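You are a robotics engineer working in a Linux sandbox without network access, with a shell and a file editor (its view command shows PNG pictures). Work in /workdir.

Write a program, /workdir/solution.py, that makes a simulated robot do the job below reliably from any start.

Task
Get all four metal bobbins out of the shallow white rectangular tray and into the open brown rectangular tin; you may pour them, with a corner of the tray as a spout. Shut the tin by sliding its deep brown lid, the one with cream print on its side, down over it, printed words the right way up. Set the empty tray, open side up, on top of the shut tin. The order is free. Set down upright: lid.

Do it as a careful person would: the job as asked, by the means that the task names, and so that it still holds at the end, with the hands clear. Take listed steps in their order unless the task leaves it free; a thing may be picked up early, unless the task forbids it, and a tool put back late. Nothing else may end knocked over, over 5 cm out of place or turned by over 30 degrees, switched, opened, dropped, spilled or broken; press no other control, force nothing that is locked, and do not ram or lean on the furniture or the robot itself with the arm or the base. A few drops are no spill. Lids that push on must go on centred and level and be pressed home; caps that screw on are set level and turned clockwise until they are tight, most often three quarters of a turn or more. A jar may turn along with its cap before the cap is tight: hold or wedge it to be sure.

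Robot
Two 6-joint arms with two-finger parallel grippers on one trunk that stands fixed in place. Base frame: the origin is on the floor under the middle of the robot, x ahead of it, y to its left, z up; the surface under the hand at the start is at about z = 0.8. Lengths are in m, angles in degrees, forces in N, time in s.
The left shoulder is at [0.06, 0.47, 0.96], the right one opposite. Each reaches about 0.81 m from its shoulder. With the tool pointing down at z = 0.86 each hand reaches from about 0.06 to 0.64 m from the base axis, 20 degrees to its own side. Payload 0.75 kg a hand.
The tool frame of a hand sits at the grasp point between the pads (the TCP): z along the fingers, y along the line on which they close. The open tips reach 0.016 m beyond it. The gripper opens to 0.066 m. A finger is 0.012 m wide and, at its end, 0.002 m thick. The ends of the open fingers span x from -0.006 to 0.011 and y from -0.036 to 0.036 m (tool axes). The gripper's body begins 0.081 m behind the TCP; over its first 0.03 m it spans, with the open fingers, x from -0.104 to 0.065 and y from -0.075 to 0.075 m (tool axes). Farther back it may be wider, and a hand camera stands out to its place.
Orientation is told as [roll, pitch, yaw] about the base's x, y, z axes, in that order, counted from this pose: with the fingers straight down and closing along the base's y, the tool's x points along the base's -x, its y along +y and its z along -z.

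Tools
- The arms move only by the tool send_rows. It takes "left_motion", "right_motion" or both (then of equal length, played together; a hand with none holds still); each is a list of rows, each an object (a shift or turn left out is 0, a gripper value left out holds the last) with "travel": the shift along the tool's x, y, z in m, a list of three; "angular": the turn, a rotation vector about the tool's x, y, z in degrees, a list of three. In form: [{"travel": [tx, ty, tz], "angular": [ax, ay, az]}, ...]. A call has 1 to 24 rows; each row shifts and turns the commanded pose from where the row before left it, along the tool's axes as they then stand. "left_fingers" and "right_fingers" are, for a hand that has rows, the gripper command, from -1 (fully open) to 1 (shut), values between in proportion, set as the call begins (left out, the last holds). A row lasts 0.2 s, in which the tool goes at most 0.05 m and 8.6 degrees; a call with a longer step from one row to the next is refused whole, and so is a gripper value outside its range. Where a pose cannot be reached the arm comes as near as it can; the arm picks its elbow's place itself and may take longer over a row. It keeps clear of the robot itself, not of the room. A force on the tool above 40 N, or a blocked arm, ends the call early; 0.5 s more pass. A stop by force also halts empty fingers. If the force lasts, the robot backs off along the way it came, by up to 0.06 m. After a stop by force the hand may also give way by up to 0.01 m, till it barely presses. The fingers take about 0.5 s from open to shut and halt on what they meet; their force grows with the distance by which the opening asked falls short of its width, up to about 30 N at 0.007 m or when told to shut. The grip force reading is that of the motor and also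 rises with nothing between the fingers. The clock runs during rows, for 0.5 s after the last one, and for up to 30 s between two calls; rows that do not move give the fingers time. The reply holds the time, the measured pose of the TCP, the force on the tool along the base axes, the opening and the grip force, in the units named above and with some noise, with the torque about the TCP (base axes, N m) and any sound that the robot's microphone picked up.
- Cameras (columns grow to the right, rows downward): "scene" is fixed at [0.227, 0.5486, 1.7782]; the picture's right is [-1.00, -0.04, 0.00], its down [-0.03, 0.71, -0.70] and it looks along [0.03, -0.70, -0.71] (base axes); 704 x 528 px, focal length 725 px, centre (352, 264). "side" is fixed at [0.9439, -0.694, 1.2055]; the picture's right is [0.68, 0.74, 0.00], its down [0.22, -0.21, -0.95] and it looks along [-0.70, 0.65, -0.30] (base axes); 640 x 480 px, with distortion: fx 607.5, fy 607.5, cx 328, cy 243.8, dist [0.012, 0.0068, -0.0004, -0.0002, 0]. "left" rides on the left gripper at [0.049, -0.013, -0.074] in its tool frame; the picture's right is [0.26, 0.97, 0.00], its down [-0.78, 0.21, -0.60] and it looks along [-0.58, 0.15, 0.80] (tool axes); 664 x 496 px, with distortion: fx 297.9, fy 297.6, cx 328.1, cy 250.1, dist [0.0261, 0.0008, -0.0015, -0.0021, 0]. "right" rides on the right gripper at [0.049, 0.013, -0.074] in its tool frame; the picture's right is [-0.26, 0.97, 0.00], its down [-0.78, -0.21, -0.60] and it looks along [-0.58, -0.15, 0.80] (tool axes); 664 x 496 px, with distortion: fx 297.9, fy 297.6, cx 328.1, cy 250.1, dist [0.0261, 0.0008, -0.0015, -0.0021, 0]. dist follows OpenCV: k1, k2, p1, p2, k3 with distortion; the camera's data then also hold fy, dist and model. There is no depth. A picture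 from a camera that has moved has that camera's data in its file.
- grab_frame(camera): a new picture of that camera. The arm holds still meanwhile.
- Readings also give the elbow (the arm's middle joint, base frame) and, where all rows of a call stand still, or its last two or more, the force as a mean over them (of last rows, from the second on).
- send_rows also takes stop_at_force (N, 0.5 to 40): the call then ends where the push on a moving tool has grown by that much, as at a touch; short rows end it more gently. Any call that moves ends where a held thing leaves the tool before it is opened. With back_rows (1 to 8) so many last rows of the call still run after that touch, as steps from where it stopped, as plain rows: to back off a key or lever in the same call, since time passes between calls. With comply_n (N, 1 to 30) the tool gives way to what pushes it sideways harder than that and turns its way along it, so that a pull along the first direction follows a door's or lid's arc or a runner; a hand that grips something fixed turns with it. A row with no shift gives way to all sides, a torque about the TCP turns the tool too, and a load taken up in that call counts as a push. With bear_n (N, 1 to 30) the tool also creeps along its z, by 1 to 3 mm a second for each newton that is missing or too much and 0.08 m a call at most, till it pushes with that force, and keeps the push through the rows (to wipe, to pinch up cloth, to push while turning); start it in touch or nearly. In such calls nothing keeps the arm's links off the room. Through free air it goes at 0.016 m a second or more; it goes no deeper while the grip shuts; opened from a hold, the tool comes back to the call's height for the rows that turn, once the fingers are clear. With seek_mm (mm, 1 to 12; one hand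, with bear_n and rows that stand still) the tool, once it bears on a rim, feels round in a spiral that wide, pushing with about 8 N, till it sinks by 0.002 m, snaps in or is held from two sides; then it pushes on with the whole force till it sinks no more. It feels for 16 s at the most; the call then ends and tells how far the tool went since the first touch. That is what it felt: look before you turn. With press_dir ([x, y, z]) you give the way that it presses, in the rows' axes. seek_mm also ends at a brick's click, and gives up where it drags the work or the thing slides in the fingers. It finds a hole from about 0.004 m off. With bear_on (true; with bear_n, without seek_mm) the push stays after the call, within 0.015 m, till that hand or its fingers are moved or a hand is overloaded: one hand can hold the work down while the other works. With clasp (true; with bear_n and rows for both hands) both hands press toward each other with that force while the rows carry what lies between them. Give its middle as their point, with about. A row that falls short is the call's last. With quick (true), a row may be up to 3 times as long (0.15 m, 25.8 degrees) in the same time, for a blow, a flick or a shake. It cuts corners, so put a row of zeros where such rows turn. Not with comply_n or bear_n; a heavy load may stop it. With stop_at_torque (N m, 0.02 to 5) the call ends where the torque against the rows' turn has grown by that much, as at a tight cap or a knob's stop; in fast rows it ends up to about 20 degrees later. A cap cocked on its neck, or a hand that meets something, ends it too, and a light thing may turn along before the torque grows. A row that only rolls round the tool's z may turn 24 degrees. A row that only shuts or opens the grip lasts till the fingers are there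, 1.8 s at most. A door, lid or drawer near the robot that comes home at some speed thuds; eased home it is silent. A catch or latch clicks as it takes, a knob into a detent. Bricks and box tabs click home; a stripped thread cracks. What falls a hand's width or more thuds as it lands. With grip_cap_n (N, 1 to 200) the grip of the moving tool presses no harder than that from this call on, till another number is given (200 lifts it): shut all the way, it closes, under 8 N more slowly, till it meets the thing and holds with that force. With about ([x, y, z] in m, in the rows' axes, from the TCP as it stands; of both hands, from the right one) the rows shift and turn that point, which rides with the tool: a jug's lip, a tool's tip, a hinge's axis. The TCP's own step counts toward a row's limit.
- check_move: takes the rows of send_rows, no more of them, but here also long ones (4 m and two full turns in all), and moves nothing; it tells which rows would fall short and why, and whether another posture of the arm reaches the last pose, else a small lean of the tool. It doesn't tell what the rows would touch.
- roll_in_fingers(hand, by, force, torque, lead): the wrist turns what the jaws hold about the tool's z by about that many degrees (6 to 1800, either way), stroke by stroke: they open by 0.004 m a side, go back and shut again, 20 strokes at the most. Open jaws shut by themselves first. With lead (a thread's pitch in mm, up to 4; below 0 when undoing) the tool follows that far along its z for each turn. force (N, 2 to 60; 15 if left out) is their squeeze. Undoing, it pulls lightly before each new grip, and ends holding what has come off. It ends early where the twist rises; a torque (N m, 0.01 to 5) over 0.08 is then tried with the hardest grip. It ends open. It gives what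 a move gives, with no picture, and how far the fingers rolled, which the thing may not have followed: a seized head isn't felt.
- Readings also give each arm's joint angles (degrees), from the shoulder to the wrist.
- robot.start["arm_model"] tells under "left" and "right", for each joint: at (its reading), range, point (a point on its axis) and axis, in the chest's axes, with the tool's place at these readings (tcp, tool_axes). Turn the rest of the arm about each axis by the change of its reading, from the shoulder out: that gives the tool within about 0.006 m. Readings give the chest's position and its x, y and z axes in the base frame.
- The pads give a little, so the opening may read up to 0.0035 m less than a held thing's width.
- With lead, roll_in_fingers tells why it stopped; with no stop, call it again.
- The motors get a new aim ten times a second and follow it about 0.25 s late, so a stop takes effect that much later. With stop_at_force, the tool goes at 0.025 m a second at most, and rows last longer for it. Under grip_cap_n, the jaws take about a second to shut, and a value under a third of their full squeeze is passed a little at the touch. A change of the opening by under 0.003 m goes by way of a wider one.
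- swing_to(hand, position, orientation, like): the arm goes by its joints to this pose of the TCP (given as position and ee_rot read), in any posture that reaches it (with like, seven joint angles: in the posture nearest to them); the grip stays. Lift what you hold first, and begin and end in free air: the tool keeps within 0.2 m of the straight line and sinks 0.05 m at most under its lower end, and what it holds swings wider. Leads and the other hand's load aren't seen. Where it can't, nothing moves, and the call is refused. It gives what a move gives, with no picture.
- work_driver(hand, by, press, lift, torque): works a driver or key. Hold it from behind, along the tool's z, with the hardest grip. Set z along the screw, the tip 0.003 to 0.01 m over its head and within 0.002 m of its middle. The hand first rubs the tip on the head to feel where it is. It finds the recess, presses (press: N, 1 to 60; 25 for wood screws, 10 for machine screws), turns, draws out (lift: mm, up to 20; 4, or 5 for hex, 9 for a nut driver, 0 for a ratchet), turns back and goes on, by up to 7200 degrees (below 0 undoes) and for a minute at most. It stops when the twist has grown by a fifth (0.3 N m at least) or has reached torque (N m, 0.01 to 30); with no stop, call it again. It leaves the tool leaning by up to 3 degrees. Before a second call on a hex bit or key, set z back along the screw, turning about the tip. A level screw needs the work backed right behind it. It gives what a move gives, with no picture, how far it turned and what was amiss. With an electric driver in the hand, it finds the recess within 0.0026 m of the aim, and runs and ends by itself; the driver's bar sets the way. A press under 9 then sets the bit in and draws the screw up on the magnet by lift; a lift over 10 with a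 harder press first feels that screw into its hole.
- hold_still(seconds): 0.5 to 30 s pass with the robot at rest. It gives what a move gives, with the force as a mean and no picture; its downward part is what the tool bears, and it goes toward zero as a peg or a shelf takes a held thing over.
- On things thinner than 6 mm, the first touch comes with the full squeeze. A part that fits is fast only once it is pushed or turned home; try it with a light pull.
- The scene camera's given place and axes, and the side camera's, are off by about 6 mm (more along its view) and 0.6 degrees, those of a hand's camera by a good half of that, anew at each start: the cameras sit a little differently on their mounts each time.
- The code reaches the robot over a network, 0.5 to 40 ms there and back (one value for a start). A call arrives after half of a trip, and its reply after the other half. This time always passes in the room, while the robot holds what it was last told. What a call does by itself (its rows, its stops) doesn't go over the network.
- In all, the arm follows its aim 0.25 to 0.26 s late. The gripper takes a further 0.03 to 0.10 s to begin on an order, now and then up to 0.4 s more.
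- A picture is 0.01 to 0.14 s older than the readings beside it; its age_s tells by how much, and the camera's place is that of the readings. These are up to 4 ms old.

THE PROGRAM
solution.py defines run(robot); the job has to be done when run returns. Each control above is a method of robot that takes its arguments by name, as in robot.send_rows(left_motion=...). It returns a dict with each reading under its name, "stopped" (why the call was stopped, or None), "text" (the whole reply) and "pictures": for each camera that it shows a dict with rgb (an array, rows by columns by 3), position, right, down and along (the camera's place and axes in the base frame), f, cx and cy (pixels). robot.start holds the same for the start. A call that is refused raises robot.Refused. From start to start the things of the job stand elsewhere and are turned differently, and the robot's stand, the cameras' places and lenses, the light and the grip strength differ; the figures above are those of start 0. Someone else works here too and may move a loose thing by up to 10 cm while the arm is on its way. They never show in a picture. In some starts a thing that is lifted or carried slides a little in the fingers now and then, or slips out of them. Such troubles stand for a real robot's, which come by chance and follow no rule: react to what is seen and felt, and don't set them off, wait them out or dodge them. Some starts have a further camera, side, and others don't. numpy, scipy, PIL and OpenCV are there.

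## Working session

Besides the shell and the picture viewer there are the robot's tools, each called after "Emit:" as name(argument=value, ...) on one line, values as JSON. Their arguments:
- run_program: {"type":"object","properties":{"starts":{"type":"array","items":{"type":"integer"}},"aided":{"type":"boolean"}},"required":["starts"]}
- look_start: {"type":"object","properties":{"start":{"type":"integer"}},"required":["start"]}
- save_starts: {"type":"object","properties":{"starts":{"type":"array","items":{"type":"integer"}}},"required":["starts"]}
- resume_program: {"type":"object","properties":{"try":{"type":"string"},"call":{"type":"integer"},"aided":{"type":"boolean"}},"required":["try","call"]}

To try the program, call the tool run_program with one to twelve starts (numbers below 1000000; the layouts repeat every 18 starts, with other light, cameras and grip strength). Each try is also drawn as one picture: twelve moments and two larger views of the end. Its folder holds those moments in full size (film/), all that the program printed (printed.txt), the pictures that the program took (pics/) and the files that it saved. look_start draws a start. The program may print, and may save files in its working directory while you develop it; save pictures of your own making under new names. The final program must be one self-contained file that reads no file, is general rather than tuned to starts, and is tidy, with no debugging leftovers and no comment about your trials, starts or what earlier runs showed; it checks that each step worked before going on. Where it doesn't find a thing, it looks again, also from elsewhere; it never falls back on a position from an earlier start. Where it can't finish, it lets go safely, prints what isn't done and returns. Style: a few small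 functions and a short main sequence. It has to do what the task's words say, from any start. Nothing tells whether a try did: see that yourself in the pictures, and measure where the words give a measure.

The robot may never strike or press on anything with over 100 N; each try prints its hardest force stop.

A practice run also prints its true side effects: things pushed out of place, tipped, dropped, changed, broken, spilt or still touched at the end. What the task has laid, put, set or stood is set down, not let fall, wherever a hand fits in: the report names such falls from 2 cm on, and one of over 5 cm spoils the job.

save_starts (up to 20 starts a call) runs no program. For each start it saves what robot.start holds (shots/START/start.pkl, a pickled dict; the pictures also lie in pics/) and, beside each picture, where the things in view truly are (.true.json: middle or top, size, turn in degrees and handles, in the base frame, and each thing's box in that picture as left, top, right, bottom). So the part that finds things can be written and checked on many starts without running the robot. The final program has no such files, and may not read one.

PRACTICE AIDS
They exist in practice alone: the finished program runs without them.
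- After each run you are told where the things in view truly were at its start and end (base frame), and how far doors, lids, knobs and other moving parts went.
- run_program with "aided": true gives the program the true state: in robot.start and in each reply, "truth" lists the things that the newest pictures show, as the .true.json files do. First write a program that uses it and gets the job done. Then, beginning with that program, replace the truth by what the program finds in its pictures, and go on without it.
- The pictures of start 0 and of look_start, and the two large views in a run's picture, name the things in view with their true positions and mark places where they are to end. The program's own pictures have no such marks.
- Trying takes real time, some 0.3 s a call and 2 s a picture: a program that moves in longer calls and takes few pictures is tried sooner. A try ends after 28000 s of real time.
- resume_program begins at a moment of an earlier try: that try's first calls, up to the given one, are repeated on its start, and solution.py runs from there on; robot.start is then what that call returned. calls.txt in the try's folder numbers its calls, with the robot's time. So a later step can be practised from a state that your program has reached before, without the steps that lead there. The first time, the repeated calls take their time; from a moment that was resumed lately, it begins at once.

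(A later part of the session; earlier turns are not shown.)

```bash
cd /workdir; n=$(grep -n "lid change" runs/016_start153/debug.txt | head -1 | cut -d: -f1); tail -n +$((n-16)) runs/016_start153/debug.txt | sed 's/\[ */[/g; s/  */ /g' | cut -c1-175 | head -100
```

```text
 spot 139 right lid True share 0.98 at 0.399 -0.201 33.2 moved 0.6 true err [1.2 -0.8] 0.2
 spot 141 right tin True share 1.00 at 0.434 -0.011 8.8 moved 0.0 true err [1. 0.9] -0.2
 spot 141 right tray True share 0.80 at 0.378 0.187 -89.8 moved 0.4 true err [0. 2.9] 0.2
 spot 143 right lid True share 1.00 at 0.400 -0.200 33.2 moved 0.1 true err [2.3 -0.1] 0.2
 spot 145 right lid True share 1.00 at 0.400 -0.200 33.2 moved 0.4 true err [2.5 0.2] 0.2
 spot 145 right tin True share 1.00 at 0.435 -0.010 8.9 moved 0.4 true err [2.1 1.9] -0.1
 spot 145 right tray True share 0.88 at 0.378 0.187 -89.7 moved 0.2 true err [0.4 3.4] 0.3
 spot 147 right lid True share 1.00 at 0.401 -0.199 33.2 moved 0.2 true err [3. 0.9] 0.2
 g149 z 0.899 err [0.8 0.7 0.5] [0. -0.4 -0.1] F 6.5 w 0.0662 
 g150 z 0.885 err [-0.6 1. 0.4] [0.2 0.1 -0. ] F 7.0 w 0.0662 
 g151 z 0.873 err [0.2 -0.4 0.6] [0.1 0.2 -0. ] F 6.8 w 0.0662 
 g152 z 0.863 err [0.6 0.2 -1.2] [0.2 0.1 0. ] F 7.9 w 0.0662 
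 grip 153 right 0 -> 0.0569 force 25.1
 g154 z 0.868 err [-1.5 -0.9 -5.8] [-0.2 0.3 -0. ] F -9.0 w 0.0569 rel [65.1 181. 0. ] dyaw 24.0 tilt 0 0 base [0.433, -0.012, 0.837] est-true [3.4 1.5 -1.3]
 g155 z 0.880 err [-2. -1.4 -1.2] [-0.3 0.5 -0. ] F -10.1 w 0.0569 rel [65.3 182. 17. ] dyaw 24.0 tilt 0 0 base [0.433, -0.012, 0.837] est-true [3. 2. -1.6]
 g156 z 0.897 err [0. 0.2 0.3] [0.3 -0.3 -0.1] F -10.6 w 0.0569 rel [64.1 181.2 35. ] dyaw 24.0 tilt 1 0 base [0.433, -0.012, 0.837] est-true [3.5 2.2 -1.2]
 load 159 lid change [1.66 0.54 2.25 -0.07 -0.87 0.28] rel [9.8 126. 139. ] dyaw 0.0 tilt 0 0 base [0.433, -0.012, 0.837] est-true [2.7 1.8 0.7]
 spot 159 right tin True share 1.00 at 0.435 -0.010 8.9 moved 0.0 true err [2.2 2.1] -0.1
 load 161 lid change [0.42 -0.09 0.27 0.06 0.87 -0.57] rel [19. 30.4 122. ] dyaw -1.0 tilt 23 0 base [0.433, -0.012, 0.837] est-true [3.4 2.7 1.2]
 g162 z 0.967 err [0.5 -0.2 1.3] [0. 0. -0.] F 0.6 w 0.0569 rel [19.7 28.3 109. ] dyaw 0.0 tilt 24 0 base [0.433, -0.012, 0.837] est-true [3.8 1.6 1.2]
 g163 z 0.953 err [1.1 1.2 5.2] [0.5 -0.4 0.4] F 5.1 w 0.0569 rel [18.4 26.5 99. ] dyaw 0.0 tilt 24 0 base [0.433, -0.012, 0.837] est-true [3.9 2.8 0.9]
 g164 z 0.942 err [-0.5 1. 0. ] [0. 0. -0.2] F 6.3 w 0.0569 rel [17.9 23.5 83. ] dyaw 0.0 tilt 24 0 base [0.433, -0.012, 0.837] est-true [4.1 2.2 0.9]
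 g165 z 0.937 err [-1.4 -1.5 -1.5] [0. 0.2 -0.1] F -0.6 w 0.0569 rel [15.9 23.8 76. ] dyaw 0.0 tilt 23 0 base [0.433, -0.012, 0.837] est-true [4. 2.2 1.4]
 g166 z 0.936 err [0.5 0.4 -0.4] [0.2 -0. -0.1] F -3.6 w 0.0569 rel [8.5 21.9 76. ] dyaw 0.0 tilt 24 0 base [0.433, -0.012, 0.837] est-true [3.5 2.7 1.5]
 g167 z 0.935 err [-0.7 0.8 -0.6] [-0. -0.1 0.4] F -3.5 w 0.0569 rel [6.2 20.3 76. ] dyaw 0.0 tilt 23 0 base [0.434, -0.012, 0.837] est-true [3.8 1.9 0.4]
 g168 z 0.933 err [0.1 0.6 0.1] [-0.1 0.1 0.1] F -4.3 w 0.0569 rel [3.3 20.7 74. ] dyaw 0.0 tilt 22 0 base [0.435, -0.012, 0.837] est-true [4.3 2.3 0.7]
 g169 z 0.931 err [-0.3 -0.6 0.7] [0.1 -0.1 0.2] F -3.6 w 0.0569 rel [1.9 22. 72. ] dyaw -1.0 tilt 22 0 base [0.436, -0.012, 0.837] est-true [4.3 2.5 0.8]
 g170 z 0.929 err [-0.1 -0.3 -0.3] [-0.1 0.2 0. ] F -4.7 w 0.0569 rel [-0.3 21.4 69. ] dyaw -1.0 tilt 22 0 base [0.437, -0.011, 0.837] est-true [3.4 2.2 0.7]
 g171 z 0.930 err [0.5 0.4 0.6] [0.4 0.1 0. ] F -4.7 w 0.0569 rel [-0.5 16.3 72. ] dyaw 0.0 tilt 21 0 base [0.437, -0.011, 0.837] est-true [3.7 2.4 -0.1]
 g172 z 0.931 err [1.1 -0.4 0.1] [0.1 -0. -0.4] F -5.1 w 0.0569 rel [-1.4 11.3 72. ] dyaw 0.0 tilt 18 0 base [0.437, -0.01, 0.837] est-true [3.2 1.9 -0.2]
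 g173 z 0.931 err [0.3 0.5 -0.2] [-0.1 -0.1 -0.1] F -5.0 w 0.0569 rel [0.3 8.1 70. ] dyaw 0.0 tilt 14 0 base [0.437, -0.007, 0.837] est-true [3.7 1.8 0.5]
 g174 z 0.930 err [-0.2 0.4 -0.1] [0.1 0.1 -0. ] F -6.0 w 0.0569 rel [0.9 5.9 69. ] dyaw 0.0 tilt 10 0 base [0.437, -0.005, 0.837] est-true [3.5 1.9 0.3]
 g175 z 0.928 err [0.2 -0.5 0.3] [-0. -0.3 -0.1] F -6.9 w 0.0569 rel [0.5 3. 69. ] dyaw 0.0 tilt 6 0 base [0.437, -0.005, 0.837] est-true [3.1 2. -1. ]
 g176 z 0.924 err [0.1 0.3 0. ] [0.1 -0.1 -0.1] F -7.5 w 0.0569 rel [0.3 2. 64. ] dyaw 0.0 tilt 3 0 base [0.437, -0.003, 0.837] est-true [2.8 2.3 -0.5]
 g177 z 0.917 err [-0.8 0.6 -0.5] [-0. 0.5 -0.1] F -7.1 w 0.0569 rel [0.8 -1.1 56. ] dyaw 0.0 tilt 0 0 base [0.437, -0.003, 0.837] est-true [3. 1.4 -0.5]
 g178 z 0.907 err [-1.1 -1.8 -10.3] [-1. 0.6 0. ] F 2.0 w 0.0569 rel [0.2 1. 37. ] dyaw 0.0 tilt 1 0 base [0.436, -0.004, 0.837] est-true [2.3 2.2 -1.3]
 !! stopped 179 stopped in row 1 (right hand): the force on the tool passed its limit at 40 N (the readings are from after the stop); the commanded pose is now the measured on
stopped in row 1 (right hand): the force on the tool passed its limit at 40 N (the readings are from after the stop); the commanded pose is now the measured one
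 g180 z 0.901 err [-0.9 -1.5 -7.6] [-0.5 0.4 -0.1] F -5.0 w 0.0569 rel [0. 0. 33.] dyaw 0.0 tilt 2 0 base [0.434, -0.007, 0.837] est-true [2.6 1.6 -0.7]
 g181 z 0.913 err [0.6 0.5 -3.5] [0.1 0.1 -0.1] F -6.0 w 0.0569 rel [-1.1 -0.8 49. ] dyaw 0.0 tilt 1 0 base [0.433, -0.008, 0.837] est-true [2.4 1.3 -0.5]
 g182 z 0.930 err [-0.5 -1.7 -0.7] [-0.5 0.2 -0. ] F -9.4 w 0.0569 rel [0. 0. 69.] dyaw 0.0 tilt 2 0 base [0.431, -0.012, 0.837] est-true [2.3 2. -0.7]
 load 185 lid change [-1.13 -0.16 0.14 -0.03 -0.2 0.19] rel [5.3 122.7 136. ] dyaw 0.0 tilt 0 0 base [0.43, -0.014, 0.837] est-true [2.5 2.1 0.4]
 spot 185 right tin True share 1.00 at 0.432 -0.012 9.2 moved 3.8 true err [2.1 1.8] 0.2
 load 187 lid change [1.93 0.32 -0.52 0.02 0.43 -0.35] rel [19. 30.4 124. ] dyaw 0.0 tilt 23 0 base [0.43, -0.014, 0.837] est-true [4.7 2.2 0.8]
 g188 z 0.967 err [-1.5 -0.8 -0.2] [0.1 0.2 -0. ] F 0.7 w 0.0569 rel [22.9 29.8 108. ] dyaw 0.0 tilt 24 0 base [0.43, -0.014, 0.837] est-true [5. 2.7 0.7]
 g189 z 0.953 err [-0.2 0.4 8.5] [0.6 -0.6 0.3] F 4.3 w 0.0569 rel [20.5 27.1 102. ] dyaw 0.0 tilt 24 0 base [0.43, -0.014, 0.837] est-true [4.6 2.6 1.2]
the right hand met something
 g190 z 0.967 err [-1.9 -1.5 -6.1] [-0.3 0.5 -0.1] F -6.9 w 0.0569 rel [22.8 28.8 102. ] dyaw 0.0 tilt 24 0 base [0.43, -0.014, 0.837] est-true [4.9 3.3 1.2]
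 g191 z 0.979 err [-1.1 -1.3 -1.9] [-0.3 0.3 -0. ] F -10.0 w 0.0569 rel [21.6 28. 118. ] dyaw 0.0 tilt 24 0 base [0.43, -0.014, 0.837] est-true [4.6 2.4 1.4]
 load 194 lid change [-1.56 -0.1 0.63 -0.05 -0.37 0.3 ] rel [9.8 126. 142. ] dyaw 0.0 tilt 1 0 base [0.43, -0.014, 0.837] est-true [2.9 2.6 0.9]
 spot 194 right tin True share 1.00 at 0.432 -0.012 9.2 moved 0.3 true err [2.5 2. ] 0.2
 load 196 lid change [-0.23 -0.17 -0.16 -0.01 -0.12 0.13] rel [20. 30.2 124. ] dyaw 0.0 tilt 23 0 base [0.43, -0.014, 0.837] est-true [3. 1.6 1.1]
 g197 z 0.967 err [-1.3 1.3 9.2] [0.9 -0.6 0.4] F 6.4 w 0.0569 rel [19.7 28.3 117. ] dyaw 0.0 tilt 24 0 base [0.43, -0.014, 0.837] est-true [2.2 2.3 0.9]
 g198 z 0.953 err [-0.2 -0.8 -2.9] [-0.2 0.4 -0.1] F 4.9 w 0.0569 rel [17.5 27.6 91. ] dyaw 0.0 tilt 23 0 base [0.43, -0.014, 0.837] est-true [2.3 2. 1.1]
 g199 z 0.942 err [0.6 -0.7 1.3] [-0.2 -0.5 0.4] F 5.6 w 0.0569 rel [15.1 24.9 84. ] dyaw 0.0 tilt 23 0 base [0.43, -0.014, 0.837] est-true [2.4 1.5 1.2]
 g200 z 0.937 err [-1.5 -2.1 -4.9] [-0.2 0.5 0.1] F 1.2 w 0.0569 rel [13.9 24.1 73. ] dyaw 0.0 tilt 23 0 base [0.43, -0.014, 0.837] est-true [2.4 1.5 1.1]
 g201 z 0.936 err [-0.2 -0.8 -1. ] [-0.1 0.1 -0.3] F -4.1 w 0.0569 rel [7.5 22.1 76. ] dyaw 0.0 tilt 23 0 base [0.43, -0.014, 0.837] est-true [2.1 1.6 0.9]
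 g202 z 0.935 err [-0.8 0.9 -1. ] [0.2 0.2 0.2] F -3.6 w 0.0569 rel [4.4 21.6 75. ] dyaw 0.0 tilt 23 0 base [0.431, -0.013, 0.837] est-true [2.1 1.8 1. ]
 g203 z 0.933 err [0.6 0.3 0.6] [0.2 -0.2 0.2] F -4.3 w 0.0569 rel [3.8 21.7 74. ] dyaw -1.0 tilt 23 0 base [0.434, -0.013, 0.837] est-true [2.9 1.7 1.2]
 g204 z 0.931 err [-0.4 0.7 0.5] [0.2 0. 0.2] F -3.3 w 0.0569 rel [0.7 21.2 72. ] dyaw -1.0 tilt 22 0 base [0.434, -0.013, 0.837] est-true [2.7 1.7 0.6]
 g205 z 0.929 err [-0.5 0. 0.6] [-0.1 -0.1 0.2] F -3.3 w 0.0569 rel [-1.5 20.6 70. ] dyaw -1.0 tilt 22 0 base [0.434, -0.013, 0.837] est-true [2.2 1.5 0.7]
 g206 z 0.930 err [-0.3 0. 0.3] [-0. 0.5 0.1] F -5.3 w 0.0569 rel [-0. 17.3 71. ] dyaw -1.0 tilt 21 0 base [0.435, -0.012, 0.837] est-true [2.5 2.1 0.6]
 g207 z 0.931 err [0.3 -1.2 -0.8] [0. -0.2 -0.2] F -4.2 w 0.0569 rel [0.1 13.2 71. ] dyaw 0.0 tilt 18 0 base [0.435, -0.011, 0.837] est-true [2.6 2.1 -0.1]
 g208 z 0.930 err [0.2 0.1 -1.3] [0.1 -0.1 0. ] F -5.0 w 0.0569 rel [-0.6 9.2 69. ] dyaw 0.0 tilt 14 0 base [0.435, -0.009, 0.837] est-true [1.8 2.3 0.3]
 g209 z 0.930 err [0.7 -0.4 1. ] [-0.1 0.1 -0.1] F -6.6 w 0.0569 rel [-1. 6.2 70. ] dyaw 0.0 tilt 10 0 base [0.435, -0.008, 0.837] est-true [1.7 2.2 0.5]
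 g210 z 0.928 err [-0.3 0.2 0.2] [0. -0.3 -0.1] F -7.4 w 0.0569 rel [0.5 3. 68. ] dyaw 0.0 tilt 6 0 base [0.435, -0.006, 0.837] est-true [1.8 1.6 -0.1]
 g211 z 0.924 err [-0.3 0.1 0.3] [-0.1 0. -0.1] F -7.2 w 0.0569 rel [0.2 1. 64. ] dyaw 0.0 tilt 3 0 base [0.435, -0.005, 0.837] est-true [1.6 1.1 -0.2]
 g212 z 0.917 err [-0. 0.3 -0.3] [-0.1 0.1 -0. ] F -6.6 w 0.0569 rel [-0.2 -1. 56. ] dyaw 0.0 tilt 0 0 base [0.435, -0.005, 0.837] est-true [1.6 1.1 -0.3]
 !! stopped 213 stopped in row 3 (right hand): the force on the tool passed its limit at 40 N (the readings are from after the stop); the commanded pose is now the measured on
stopped in row 3 (right hand): the force on the tool passed its limit at 40 N (the readings are from after the stop); the commanded pose is now the measured one
 g214 z 0.906 err [-0. -0. -5.6] [-0.2 0.3 -0. ] F -0.8 w 0.0569 rel [0. 0. 36.] dyaw 0.0 tilt 2 0 base [0.433, -0.007, 0.837] est-true [1.5 1.5 4.1]
 g215 z 0.918 err [-0.1 -0.4 -5.6] [-0.2 0.2 0.3] F -3.9 w 0.0569 rel [0. 0. 48.] dyaw 0.0 tilt 1 0 base [0.431, -0.01, 0.837] est-true [1.8 2.2 4.2]
 g216 z 0.935 err [0.3 -0.5 0.4] [-0. -0. 0.1] F -6.4 w 0.0569 rel [0. 0. 71.] dyaw 0.0 tilt 1 0 base [0.429, -0.012, 0.837] est-true [2. 1.4 4.1]
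 load 219 lid change [-1.33 -0.19 -11.15 0.02 1.16 0.01] rel [58.9 180. 86. ] dyaw 24.0 tilt 1 0 base [0.428, -0.014, 0.837] est-true [3.6 1.8 1.5]
 g220 z 0.894 err [1.4 2.1 5.8] [1. -0.4 -0.1] F 7.2 w 0.0569 rel [57.7 179.2 26. ] dyaw 24.0 tilt 1 0 base [0.428, -0.014, 0.837] est-true [3.1 2.3 1.8]
 g221 z 0.884 err [0.9 0.5 -0.5] [-0. -0.3 0.1] F 5.8 w 0.0569 rel [58.7 179. 10. ] dyaw 24.0 tilt 0 0 base [0.428, -0.014, 0.837] est-true [3.7 1.4 1.5]
 g222 z 0.877 err [0.4 1.7 -0.1] [0.3 -0.1 -0.3] F 6.0 w 0.0569 rel [58.7 179. 4. ] dyaw 24.0 tilt 0 0 base [0.428, -0.014, 0.837] est-true [3.3 2.4 0.9]
 g223 z 0.872 err [1.2 1.9 0.9] [0.4 -0.3 0.1] F 8.7 w 0.0569 rel [58.6 178. 0. ] dyaw 24.0 tilt 0 0 base [0.428, -0.014, 0.837] est-true [4. 1.4 0.9]
 g225 z 0.879 err [0.1 -0.6 -3.5] [-0.1 0.2 -0. ] F -7.0 w 0.0661 
 g226 z 0.890 err [-1.9 -2. -1.4] [-0.2 0.3 -0. ] F -9.3 w 0.0661 
 g227 z 0.907 err [-0.8 -1.8 -0.5] [-0.2 0.2 -0.2] F -9.6 w 0.0661 
 spot 230 right lid True share 1.00 at 0.401 -0.198 33.4 moved 0.8 true err [3.5 1.3] 0.4
 spot 232 right lid True share 1.00 at 0.401 -0.198 33.4 moved 0.4 true err [3.2 1. ] 0.4
 g234 z 0.897 err [0.8 0.4 -1.5] [0.1 -0.4 -0. ] F 6.9 w 0.0661 
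 g235 z 0.884 err [-2.8 -1.5 -3.8] [-0.2 0.7 -0. ] F 3.1 w 0.0661 
 g236 z 0.872 err [-1.1 -1. -0.9] [0.2 0.3 0. ] F 2.8 w 0.0661 
 g237 z 0.863 err [1.2 -0.4 -0.2] [-0. -0.2 -0. ] F 2.9 w 0.0661 
 grip 238 right 0 -> 0.0573 force 25.0
 g239 z 0.869 err [-1.1 0.8 -0.7] [0.2 0. 0.4] F -10.1 w 0.0573 rel [58.4 177. 6. ] dyaw 24.0 tilt 0 0 base [0.428, -0.014, 0.837] est-true [4.1 1.2 -0.8]
 g240 z 0.881 err [-1.1 0.4 -0.3] [0.2 0.2 0.3] F -11.1 w 0.0573 rel [58.6 178. 18. ] dyaw 24.0 tilt 0 0 base [0.428, -0.014, 0.837] est-true [4.2 1.8 -0.5]
 g241 z 0.898 err [1.1 -1.2 -0.1] [-0.3 -0.2 0. ] F -11.7 w 0.0573 rel [56.8 179.3 35. ] dyaw 24.0 tilt 0 0 base [0.428, -0.014, 0.837] est-true [4.2 1.6 -0.3]
 load 244 lid change [0.07 0.74 1.14 -0.03 0.21 0.07] rel [28.4 128.1 133. ] dyaw 0.0 tilt 1 0 base [0.428, -0.014, 0.837] est-true [3. 2.8 1.1]
 spot 244 right tin True share 0.98 at 0.431 -0.012 9.1 moved 1.9 true err [2.5 2.1] 0.1
 load 246 lid change [0.61 -0.19 -0.2 -0.01 -0.04 0.03] rel [-16.4 30.9 129. ] dyaw 0.0 tilt 24 0 base [0.428, -0.014, 0.837] est-true [3.8 1.8 0.6]
 g247 z 0.969 err [0.2 -0. -0.7] [0.2 -0.2 0.1] F 5.1 w 0.0573 rel [-17.7 29.1 108. ] dyaw 0.0 tilt 24 0 base [0.428, -0.014, 0.837] est-true [3.5 2.5 0.2]
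 g248 z 0.955 err [0. -0.2 -1.6] [0.1 0.2 -0.1] F 5.6 w 0.0573 rel [-17. 27. 93.] dyaw 0.0 tilt 24 0 base [0.428, -0.014, 0.837] est-true [3.3 2.2 0.3]
 g249 z 0.944 err [0.5 -1.2 -1.8] [0. 0.1 -0.1] F 5.4 w 0.0573 rel [-15.2 25.7 82. ] dyaw 0.0 tilt 24 0 base [0.428, -0.014, 0.837] est-true [3.4 1.9 0. ]
 g250 z 0.939 err [-0.7 -0.9 -3.3] [-0.2 0.2 0.1] F 4.6 w 0.0573 rel [-11.5 23.1 75. ] dyaw 0.0 tilt 24 0 base [0.428, -0.014, 0.837] est-true [3. 1.8 0.6]
 g251 z 0.938 err [-0.2 -1.2 -6.2] [-0.4 0.1 0.1] F 0.6 w 0.0573 rel [-6.6 22.3 72. ] dyaw 0.0 tilt 24 0 base [0.428, -0.014, 0.837] est-true [3.4 1.9 -0.2]
 g252 z 0.937 err [-1.5 -0.1 -4.7] [-0.2 0.1 0.1] F -0.4 w 0.0573 rel [-6. 22. 72.] dyaw 1.0 tilt 23 0 base [0.423, -0.014, 0.837] est-true [3.8 2.1 0.3]
```

```bash
cd /workdir; for r in 155 156; do grep -n "no longer" -B6 -A6 runs/016_start$r/debug.txt | cut -c1-130; done
```

```text
93-   spot 105 right tray True share 1.00 at 0.368 -0.027 -89.2 moved 0.4 true err [-10.3   7.1] 0.8
94-   spot 105 right lid True share 0.96 at 0.461 -0.340 -87.1 moved 0.2 true err [-5.6  5.7] 0.9
95-   spot 105 right tin True share 0.85 at 0.267 -0.239 60.0 moved 0.0 true err [-8.2  3.7] 1.0
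96-   bobbins 105 [-10.2   7.2]
97-   spot 107 right tray True share 1.00 at 0.368 -0.027 -89.2 moved 0.2 true err [-10.1   7. ] 0.8
98-   bobbins 107
99:the bobbin is no longer there
100-      g108 z 0.920 err [-0.3 -1.1 -2.6] [-0.2  0.1  0.2] F -6.3 w 0.0661 
101-   spot 111 right tray True share 1.00 at 0.368 -0.027 -89.2 moved 0.1 true err [-10.1   7. ] 0.8
102-   spot 111 right tray True share 1.00 at 0.368 -0.027 -89.2 moved 0.1 true err [-10.2   7. ] 0.8
103-   spot 111 right lid True share 0.98 at 0.461 -0.340 -87.1 moved 0.1 true err [-5.7  5.6] 0.9
104-   spot 111 right tin True share 0.83 at 0.267 -0.239 60.0 moved 0.0 true err [-8.3  3.6] 1.0
105-   bobbins 111 [-10.2   7.1]
40-   spot 47 right tray True share 1.00 at 0.276 0.064 90.3 moved 0.1 true err [-3.9  3.8] 0.3
41-   spot 47 right lid True share 1.00 at 0.332 -0.314 69.1 moved 0.2 true err [-0.8  2.6] 0.1
42-   bobbins 47 [-3.9  3.8] [-3.4  3.8] [-3.9  3.8]
43-   spot 49 right tin True share 0.94 at 0.376 -0.065 -47.0 moved 0.3 true err [-2.7  4. ] 0.0
44-   spot 49 right tray True share 0.99 at 0.276 0.064 90.4 moved 0.6 true err [-4.1  4.2] 0.4
45-   bobbins 49
46:the bobbin is no longer there
47-   spot 51 right tray True share 1.00 at 0.276 0.064 90.4 moved 0.0 true err [-4.1  4.2] 0.4
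48-   spot 51 right tray True share 1.00 at 0.276 0.064 90.4 moved 0.0 true err [-4.1  4.2] 0.4
49-   spot 51 right lid True share 0.99 at 0.332 -0.314 69.1 moved 0.1 true err [-0.7  3.2] 0.1
50-   spot 51 right tin True share 0.92 at 0.376 -0.065 -46.9 moved 0.1 true err [-2.6  4.3] 0.1
51-   bobbins 51 [-3.8  3.7] [-4.3  4.2] [-3.8  4.2]
52-   spot 53 right tin True share 0.96 at 0.377 -0.065 -46.9 moved 0.2 true err [-2.4  4.3] 0.1
```

```bash
cd /workdir; ls; ls src dev; wc -l src/*; cat dev/build.sh
```

```text
__pycache__
dev
pics
runs
shots
solution.py
src
src_v0
src_v1
src_v2
src_v3
start0
dev:
a1.py
a2.py
a3.py
a4.py
a5.py
a6.py
a7.py
a8.py
b1.py
b2.py
b3.py
b4.py
b5.py
b6.py
b7.py
bench.py
build.sh
e2.py
e3.py
e4.py
e5.py
explib.py
kin.py
lag.py
lib.py
logs.py
ls.py
mkset.py
mont.py
ov.py
sab1.py
sub.py
t1.py
t10.py
t11.py
t12.py
t13.py
t14.py
t15.py
t16.py
t17.py
t18.py
t19.py
t2.py
t20.py
t3.py
t4.py
t5.py
t6.py
t7.py
t8.py
t9.py
v2.py
vis.py
xl.py
z_log.py

src:
a_geom.py
b_arm.py
c_vision.py
d_world.py
e_cell.py
f_steps.py
   78 src/a_geom.py
  191 src/b_arm.py
  253 src/c_vision.py
  155 src/d_world.py
  235 src/e_cell.py
  307 src/f_steps.py
 1219 total
#!/bin/sh
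cd /workdir; if [ "$1" = final ]; then cat src/[a-y]_*.py > solution.py; else cat src/[a-y]_*.py dev/z_log.py > solution.py; fi; python3 -m py_compile solution.py && wc -l solution.py
```

```bash
cd /workdir; cat src/a_geom.py src/b_arm.py
```

```text
import contextlib
import copy
import itertools
from types import SimpleNamespace

import cv2
import numpy as np
from scipy.spatial.transform import Rotation as Rot

TABLE = 0.8
UP = np.array([0., 0, 1])


# ---------------------------------------------------------------- poses

def pose(p=(0, 0, 0), turn=(0, 0, 0)):
    """4x4 pose from a place and a rotation vector in degrees."""
    T = np.eye(4)
    T[:3, :3] = cv2.Rodrigues(np.radians(np.array(turn, float)))[0]
    T[:3, 3] = p
    return T


def spin(angle):
    return pose(turn=(0, 0, angle))


def nudge(six):
    return pose(six[:3], six[3:])


def unit(vectors):
    return vectors / (np.linalg.norm(vectors, axis=-1, keepdims=True) + 1e-12)


def inv(T):
    U = np.eye(4)
    U[:3, :3] = T[:3, :3].T
    U[:3, 3] = -T[:3, :3].T @ T[:3, 3]
    return U


def apply(T, points):
    return np.asarray(points) @ T[:3, :3].T + T[:3, 3]


def twist(T):
    """Place and rotation vector (degrees) of a pose, as six numbers."""
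    return np.r_[T[:3, 3], Rot.from_matrix(T[:3, :3]).as_rotvec(degrees=True)]


def shifted(T, by):
    return pose(by) @ T


def heading(T):
    return np.degrees(np.arctan2(T[1, 0], T[0, 0]))


def wrap(angle, period=360):
    return (angle + period / 2) % period - period / 2


def apart(a, b):
    """Distance between two places as seen from above."""
    return np.hypot(a[0] - b[0], a[1] - b[1])


def grid(xs, ys, z):
    return np.stack(np.meshgrid(xs, ys, [z], indexing='ij'), -1)[:, :, 0]


def ring(length, width, radius, z):
    """Points around a rounded rectangle."""
    angles = np.radians([90 * corner + part for corner in range(4) for part in (1, 30, 60, 89)])
    ways = np.c_[np.cos(angles), np.sin(angles), 0 * angles]
    points = np.sign(ways) * (np.array([length, width, 0]) / 2 - radius) + radius * ways + z * UP
    return np.linspace(points, np.roll(points, 1, 0), 4, endpoint=False).reshape(-1, 3)


# ---------------------------------------------------------------- arms

JOINTS = [0, 1, 3, 4, 5, 6]
FLIP = np.diag([-1., 1, -1, 1])
OPEN, EMPTY = .066, .001  # the widest opening, and one below which nothing is held
PINCH = np.array([.0025, 0, .015])  # where the fingertips meet, in the tool frame
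# How far a joint's aim leads it while it turns up, and down, and the most that is ever asked.
LEAD_UP = np.array([.08, .15, .15, 0, 0, .15])
LEAD_DOWN = np.array([-.08, -1, 0, -.1, -.1, -.15])
LEAD_MOST = np.array([.7, 3, 2.2, 1.2, 1.5, 1])


class Trouble(Exception):
    """A step did not work out."""


class OutOfReach(Trouble):
    """No arm can do what a step needs."""


def pinching(place, yaw, lean=(0, 0, 0)):
    """Tool pose with the fingertips at a place: pointing down, turned by yaw, then leant."""
    return pose(place, lean) @ spin(yaw) @ FLIP @ pose(-PINCH)


class Chain:
    """Kinematics of one arm; angles are in degrees."""

    def __init__(self, start, hand):
        model = start['arm_model'][hand]
        chest = pose(start['chest position'])
        chest[:3, :3] = np.array(start['chest axes']).T
        self.zero = np.array(model['at'])[JOINTS]
        self.limits = np.array(model['range'])[JOINTS]
        self.points = apply(chest, model['point'])[JOINTS]
        axes = np.array(model['axis'])[JOINTS] @ chest[:3, :3].T
        self.axes = axes / np.linalg.norm(axes, axis=1)[:, None]
        self.tool = pose(apply(chest, model['tcp']))
        self.tool[:3, :3] = Rot.from_matrix(chest[:3, :3] @ np.array(model['tool_axes']).T).as_matrix()

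    def links(self, q):
        """Tool pose, and the point and axis of each joint."""
        T, points, axes = np.eye(4), [], []
        for point, axis, angle in zip(self.points, self.axes, q - self.zero):
            points.append(apply(T, point))
            axes.append(T[:3, :3] @ axis)
            turn = pose(turn=axis * angle)
            turn[:3, 3] = point - turn[:3, :3] @ point
            T = T @ turn
        return T @ self.tool, np.array(points), np.array(axes)

    def forward(self, q):
        return self.links(q)[0]

    def inverse(self, goal, q):
        """Joint angles near q that give this tool pose, or None."""
        for _ in range(25):
            T, points, axes = self.links(q)
            miss = np.r_[goal[:3, 3] - T[:3, 3], cv2.Rodrigues(goal[:3, :3] @ T[:3, :3].T)[0][:, 0]]
            if np.abs(miss).max() < 2e-5:
                return q
            J = np.c_[np.cross(axes, T[:3, 3] - points), axes].T
            step = np.degrees(np.linalg.solve(J.T @ J + 1e-7 * np.eye(6), J.T @ miss))
            q = q + step / max(1, np.abs(step).max() / 25)
        return None


class Arm:
    """One arm, moved by true tool poses; the world knows its errors."""

    def __init__(self, robot, world, hand):
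        self.robot, self.world, self.hand = robot, world, hand
        self.chain = Chain(robot.start, hand)
        self.shoulder = self.chain.points[1]
        self.side = 1 if hand == 'left' else -1
        self.read(robot.start)
        self.aim = self.q
        self.opening = OPEN   # as last ordered
        self.load = None      # the thing in the fingers
        self.held = None      # its pose in the tool frame
        self.source = None    # and where it stood
        self.calibrated = False

    def read(self, reply):
        T = pose(reply[self.hand + '_position'])
        T[:3, :3] = Rot.from_euler('xyz', reply[self.hand + '_ee_rot'], degrees=True).as_matrix() @ FLIP[:3, :3]
        angles = np.array(reply[self.hand + '_joint angles'])[JOINTS]
        finer = self.chain.inverse(T, angles)
        self.q = angles if finer is None else finer
        self.width = reply[self.hand + '_width']

    def pose(self, q=None):
        """True pose of the tool, now or at other joint readings."""
        q = self.q if q is None else q
        return self.chain.forward(q + self.world.joint_errors(self, q))

    def outward(self, place):
        return unit((place - self.shoulder) * [1, 1, 0])

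    def solve(self, goal, spare=0):
        """Joint readings that put the tool at the goal, with so many degrees to spare, or None."""
        wrist = apply(goal, [0, 0, -.2]) - self.shoulder
        if np.linalg.norm(wrist) > .602 - spare / 1000:
            return None
        waist = np.degrees(np.arctan2(wrist[1], wrist[0]))
        q = self.chain.inverse(goal, np.array([waist, 20, 75, 0, 90, wrap(waist - heading(goal @ FLIP))]))
        if q is None:
            return None
        q[5] = wrap(q[5])
        q = q - self.world.joint_errors(self, q)
        low, high = self.chain.limits.T
        return q if q[2] > 18 and abs(q[3]) < 80 and np.all((q > low + 3 + spare) & (q < high - 3 - spare)) else None

    def need(self, goal):
        q = self.solve(goal)
        if q is None:
            raise OutOfReach(f'the {self.hand} arm does not reach')
        return q

    def command(self, rows, opening):
        """Plays rows; the fingers go to the opening meanwhile, unless that is None."""
        order = {self.hand + '_motion': rows}
        if opening not in (None, self.opening):
            order[self.hand + '_fingers'], self.opening = 1 - 2 * opening / OPEN, opening
        reply = self.robot.send_rows(**order)
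        self.read(reply)
        if reply['stopped'] or 'out of reach' in reply['text']:
            self.aim = self.q
            raise Trouble(reply['stopped'] or f'the {self.hand} arm fell short')

    def rows(self, first, last, pace):
        """Rows that turn the joints evenly from one aim to another, by at most `pace` metres each."""
        change = twist(inv(self.chain.forward(first)) @ self.chain.forward(last))
        least = max(np.linalg.norm(change[:3]) / pace, np.abs(last - first).max() / (pace * 180))
        for count in itertools.count(int(least) + 1):
            path = [self.chain.forward(q) for q in np.linspace(first, last, count + 1)]
            steps = np.array([twist(inv(a) @ b) for a, b in zip(path, path[1:])])
            if np.all(np.linalg.norm(steps.reshape(-1, 2, 3), axis=2) < [.049, 8.4]):
                return [{'travel': step[:3].tolist(), 'angular': step[3:].tolist()} for step in steps]

    def send(self, aims, pace, opening=None):
        rows = [row for first, last in zip([self.aim] + aims, aims) for row in self.rows(first, last, pace)]
        for first in range(0, len(rows), 24):
            self.command(rows[first:first + 24], opening)
        self.aim = aims[-1]
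        if self.load and self.width < EMPTY:
            raise Trouble(f'the {self.load.name} has slipped out')

    def travel(self, *goals, opening=None):
        angles = [self.need(goal) for goal in goals]
        aims = [q + np.where(q > before, LEAD_UP, LEAD_DOWN) for before, q in zip([self.q] + angles, angles)]
        self.send(aims, .025 if self.load else .04, opening)

    def creep(self, goal):
        """Goes to a near pose, making up for the joints' friction."""
        q = self.need(goal)
        lead = np.clip(self.aim - self.q, -LEAD_MOST, LEAD_MOST)
        lead = np.where(q - self.q > LEAD_MOST / 10, np.maximum(lead, LEAD_UP), lead)
        lead = np.where(self.q - q > LEAD_MOST / 10, np.minimum(lead, LEAD_DOWN), lead)
        self.send([q + lead], .008)

    def glide(self, goals):
        """Follows near poses closely; gives up where the tool is held back."""
        for count, goal in enumerate(goals):
            sinking = count and goal[2, 3] < self.pose()[2, 3]
            self.creep(goal)
            if sinking and self.pose()[2, 3] - goal[2, 3] > .007:
                raise Trouble(f'the {self.hand} hand met something')

    def approach(self, goal, way, distance, opening=None):
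        """Comes to the goal from so far along this way."""
        self.travel(shifted(goal, way * distance), opening=opening)
        self.glide([shifted(goal, way * part) for part in (.07, .052, .036, .022, .01, 0) if part < distance - .008])

    def settle(self, goal):
        """Creeps on where friction has left the fingertips short of the goal."""
        miss = apply(self.pose(), PINCH) - apply(goal, PINCH)
        if np.linalg.norm(miss[:2]) > .003 or miss[2] > .004:
            self.creep(goal)

    def withdraw(self, way, distance):
        start = self.pose()
        while self.solve(shifted(start, way * distance)) is None and way @ self.outward(start[:3, 3]) > -1:
            way = way - .2 * self.outward(start[:3, 3])
        self.glide([shifted(start, way * part) for part in (.006, .018, .035) if part < distance])
        self.travel(shifted(start, way * distance))

    def grip(self, opening):
        self.command([{}, {}], opening)
```

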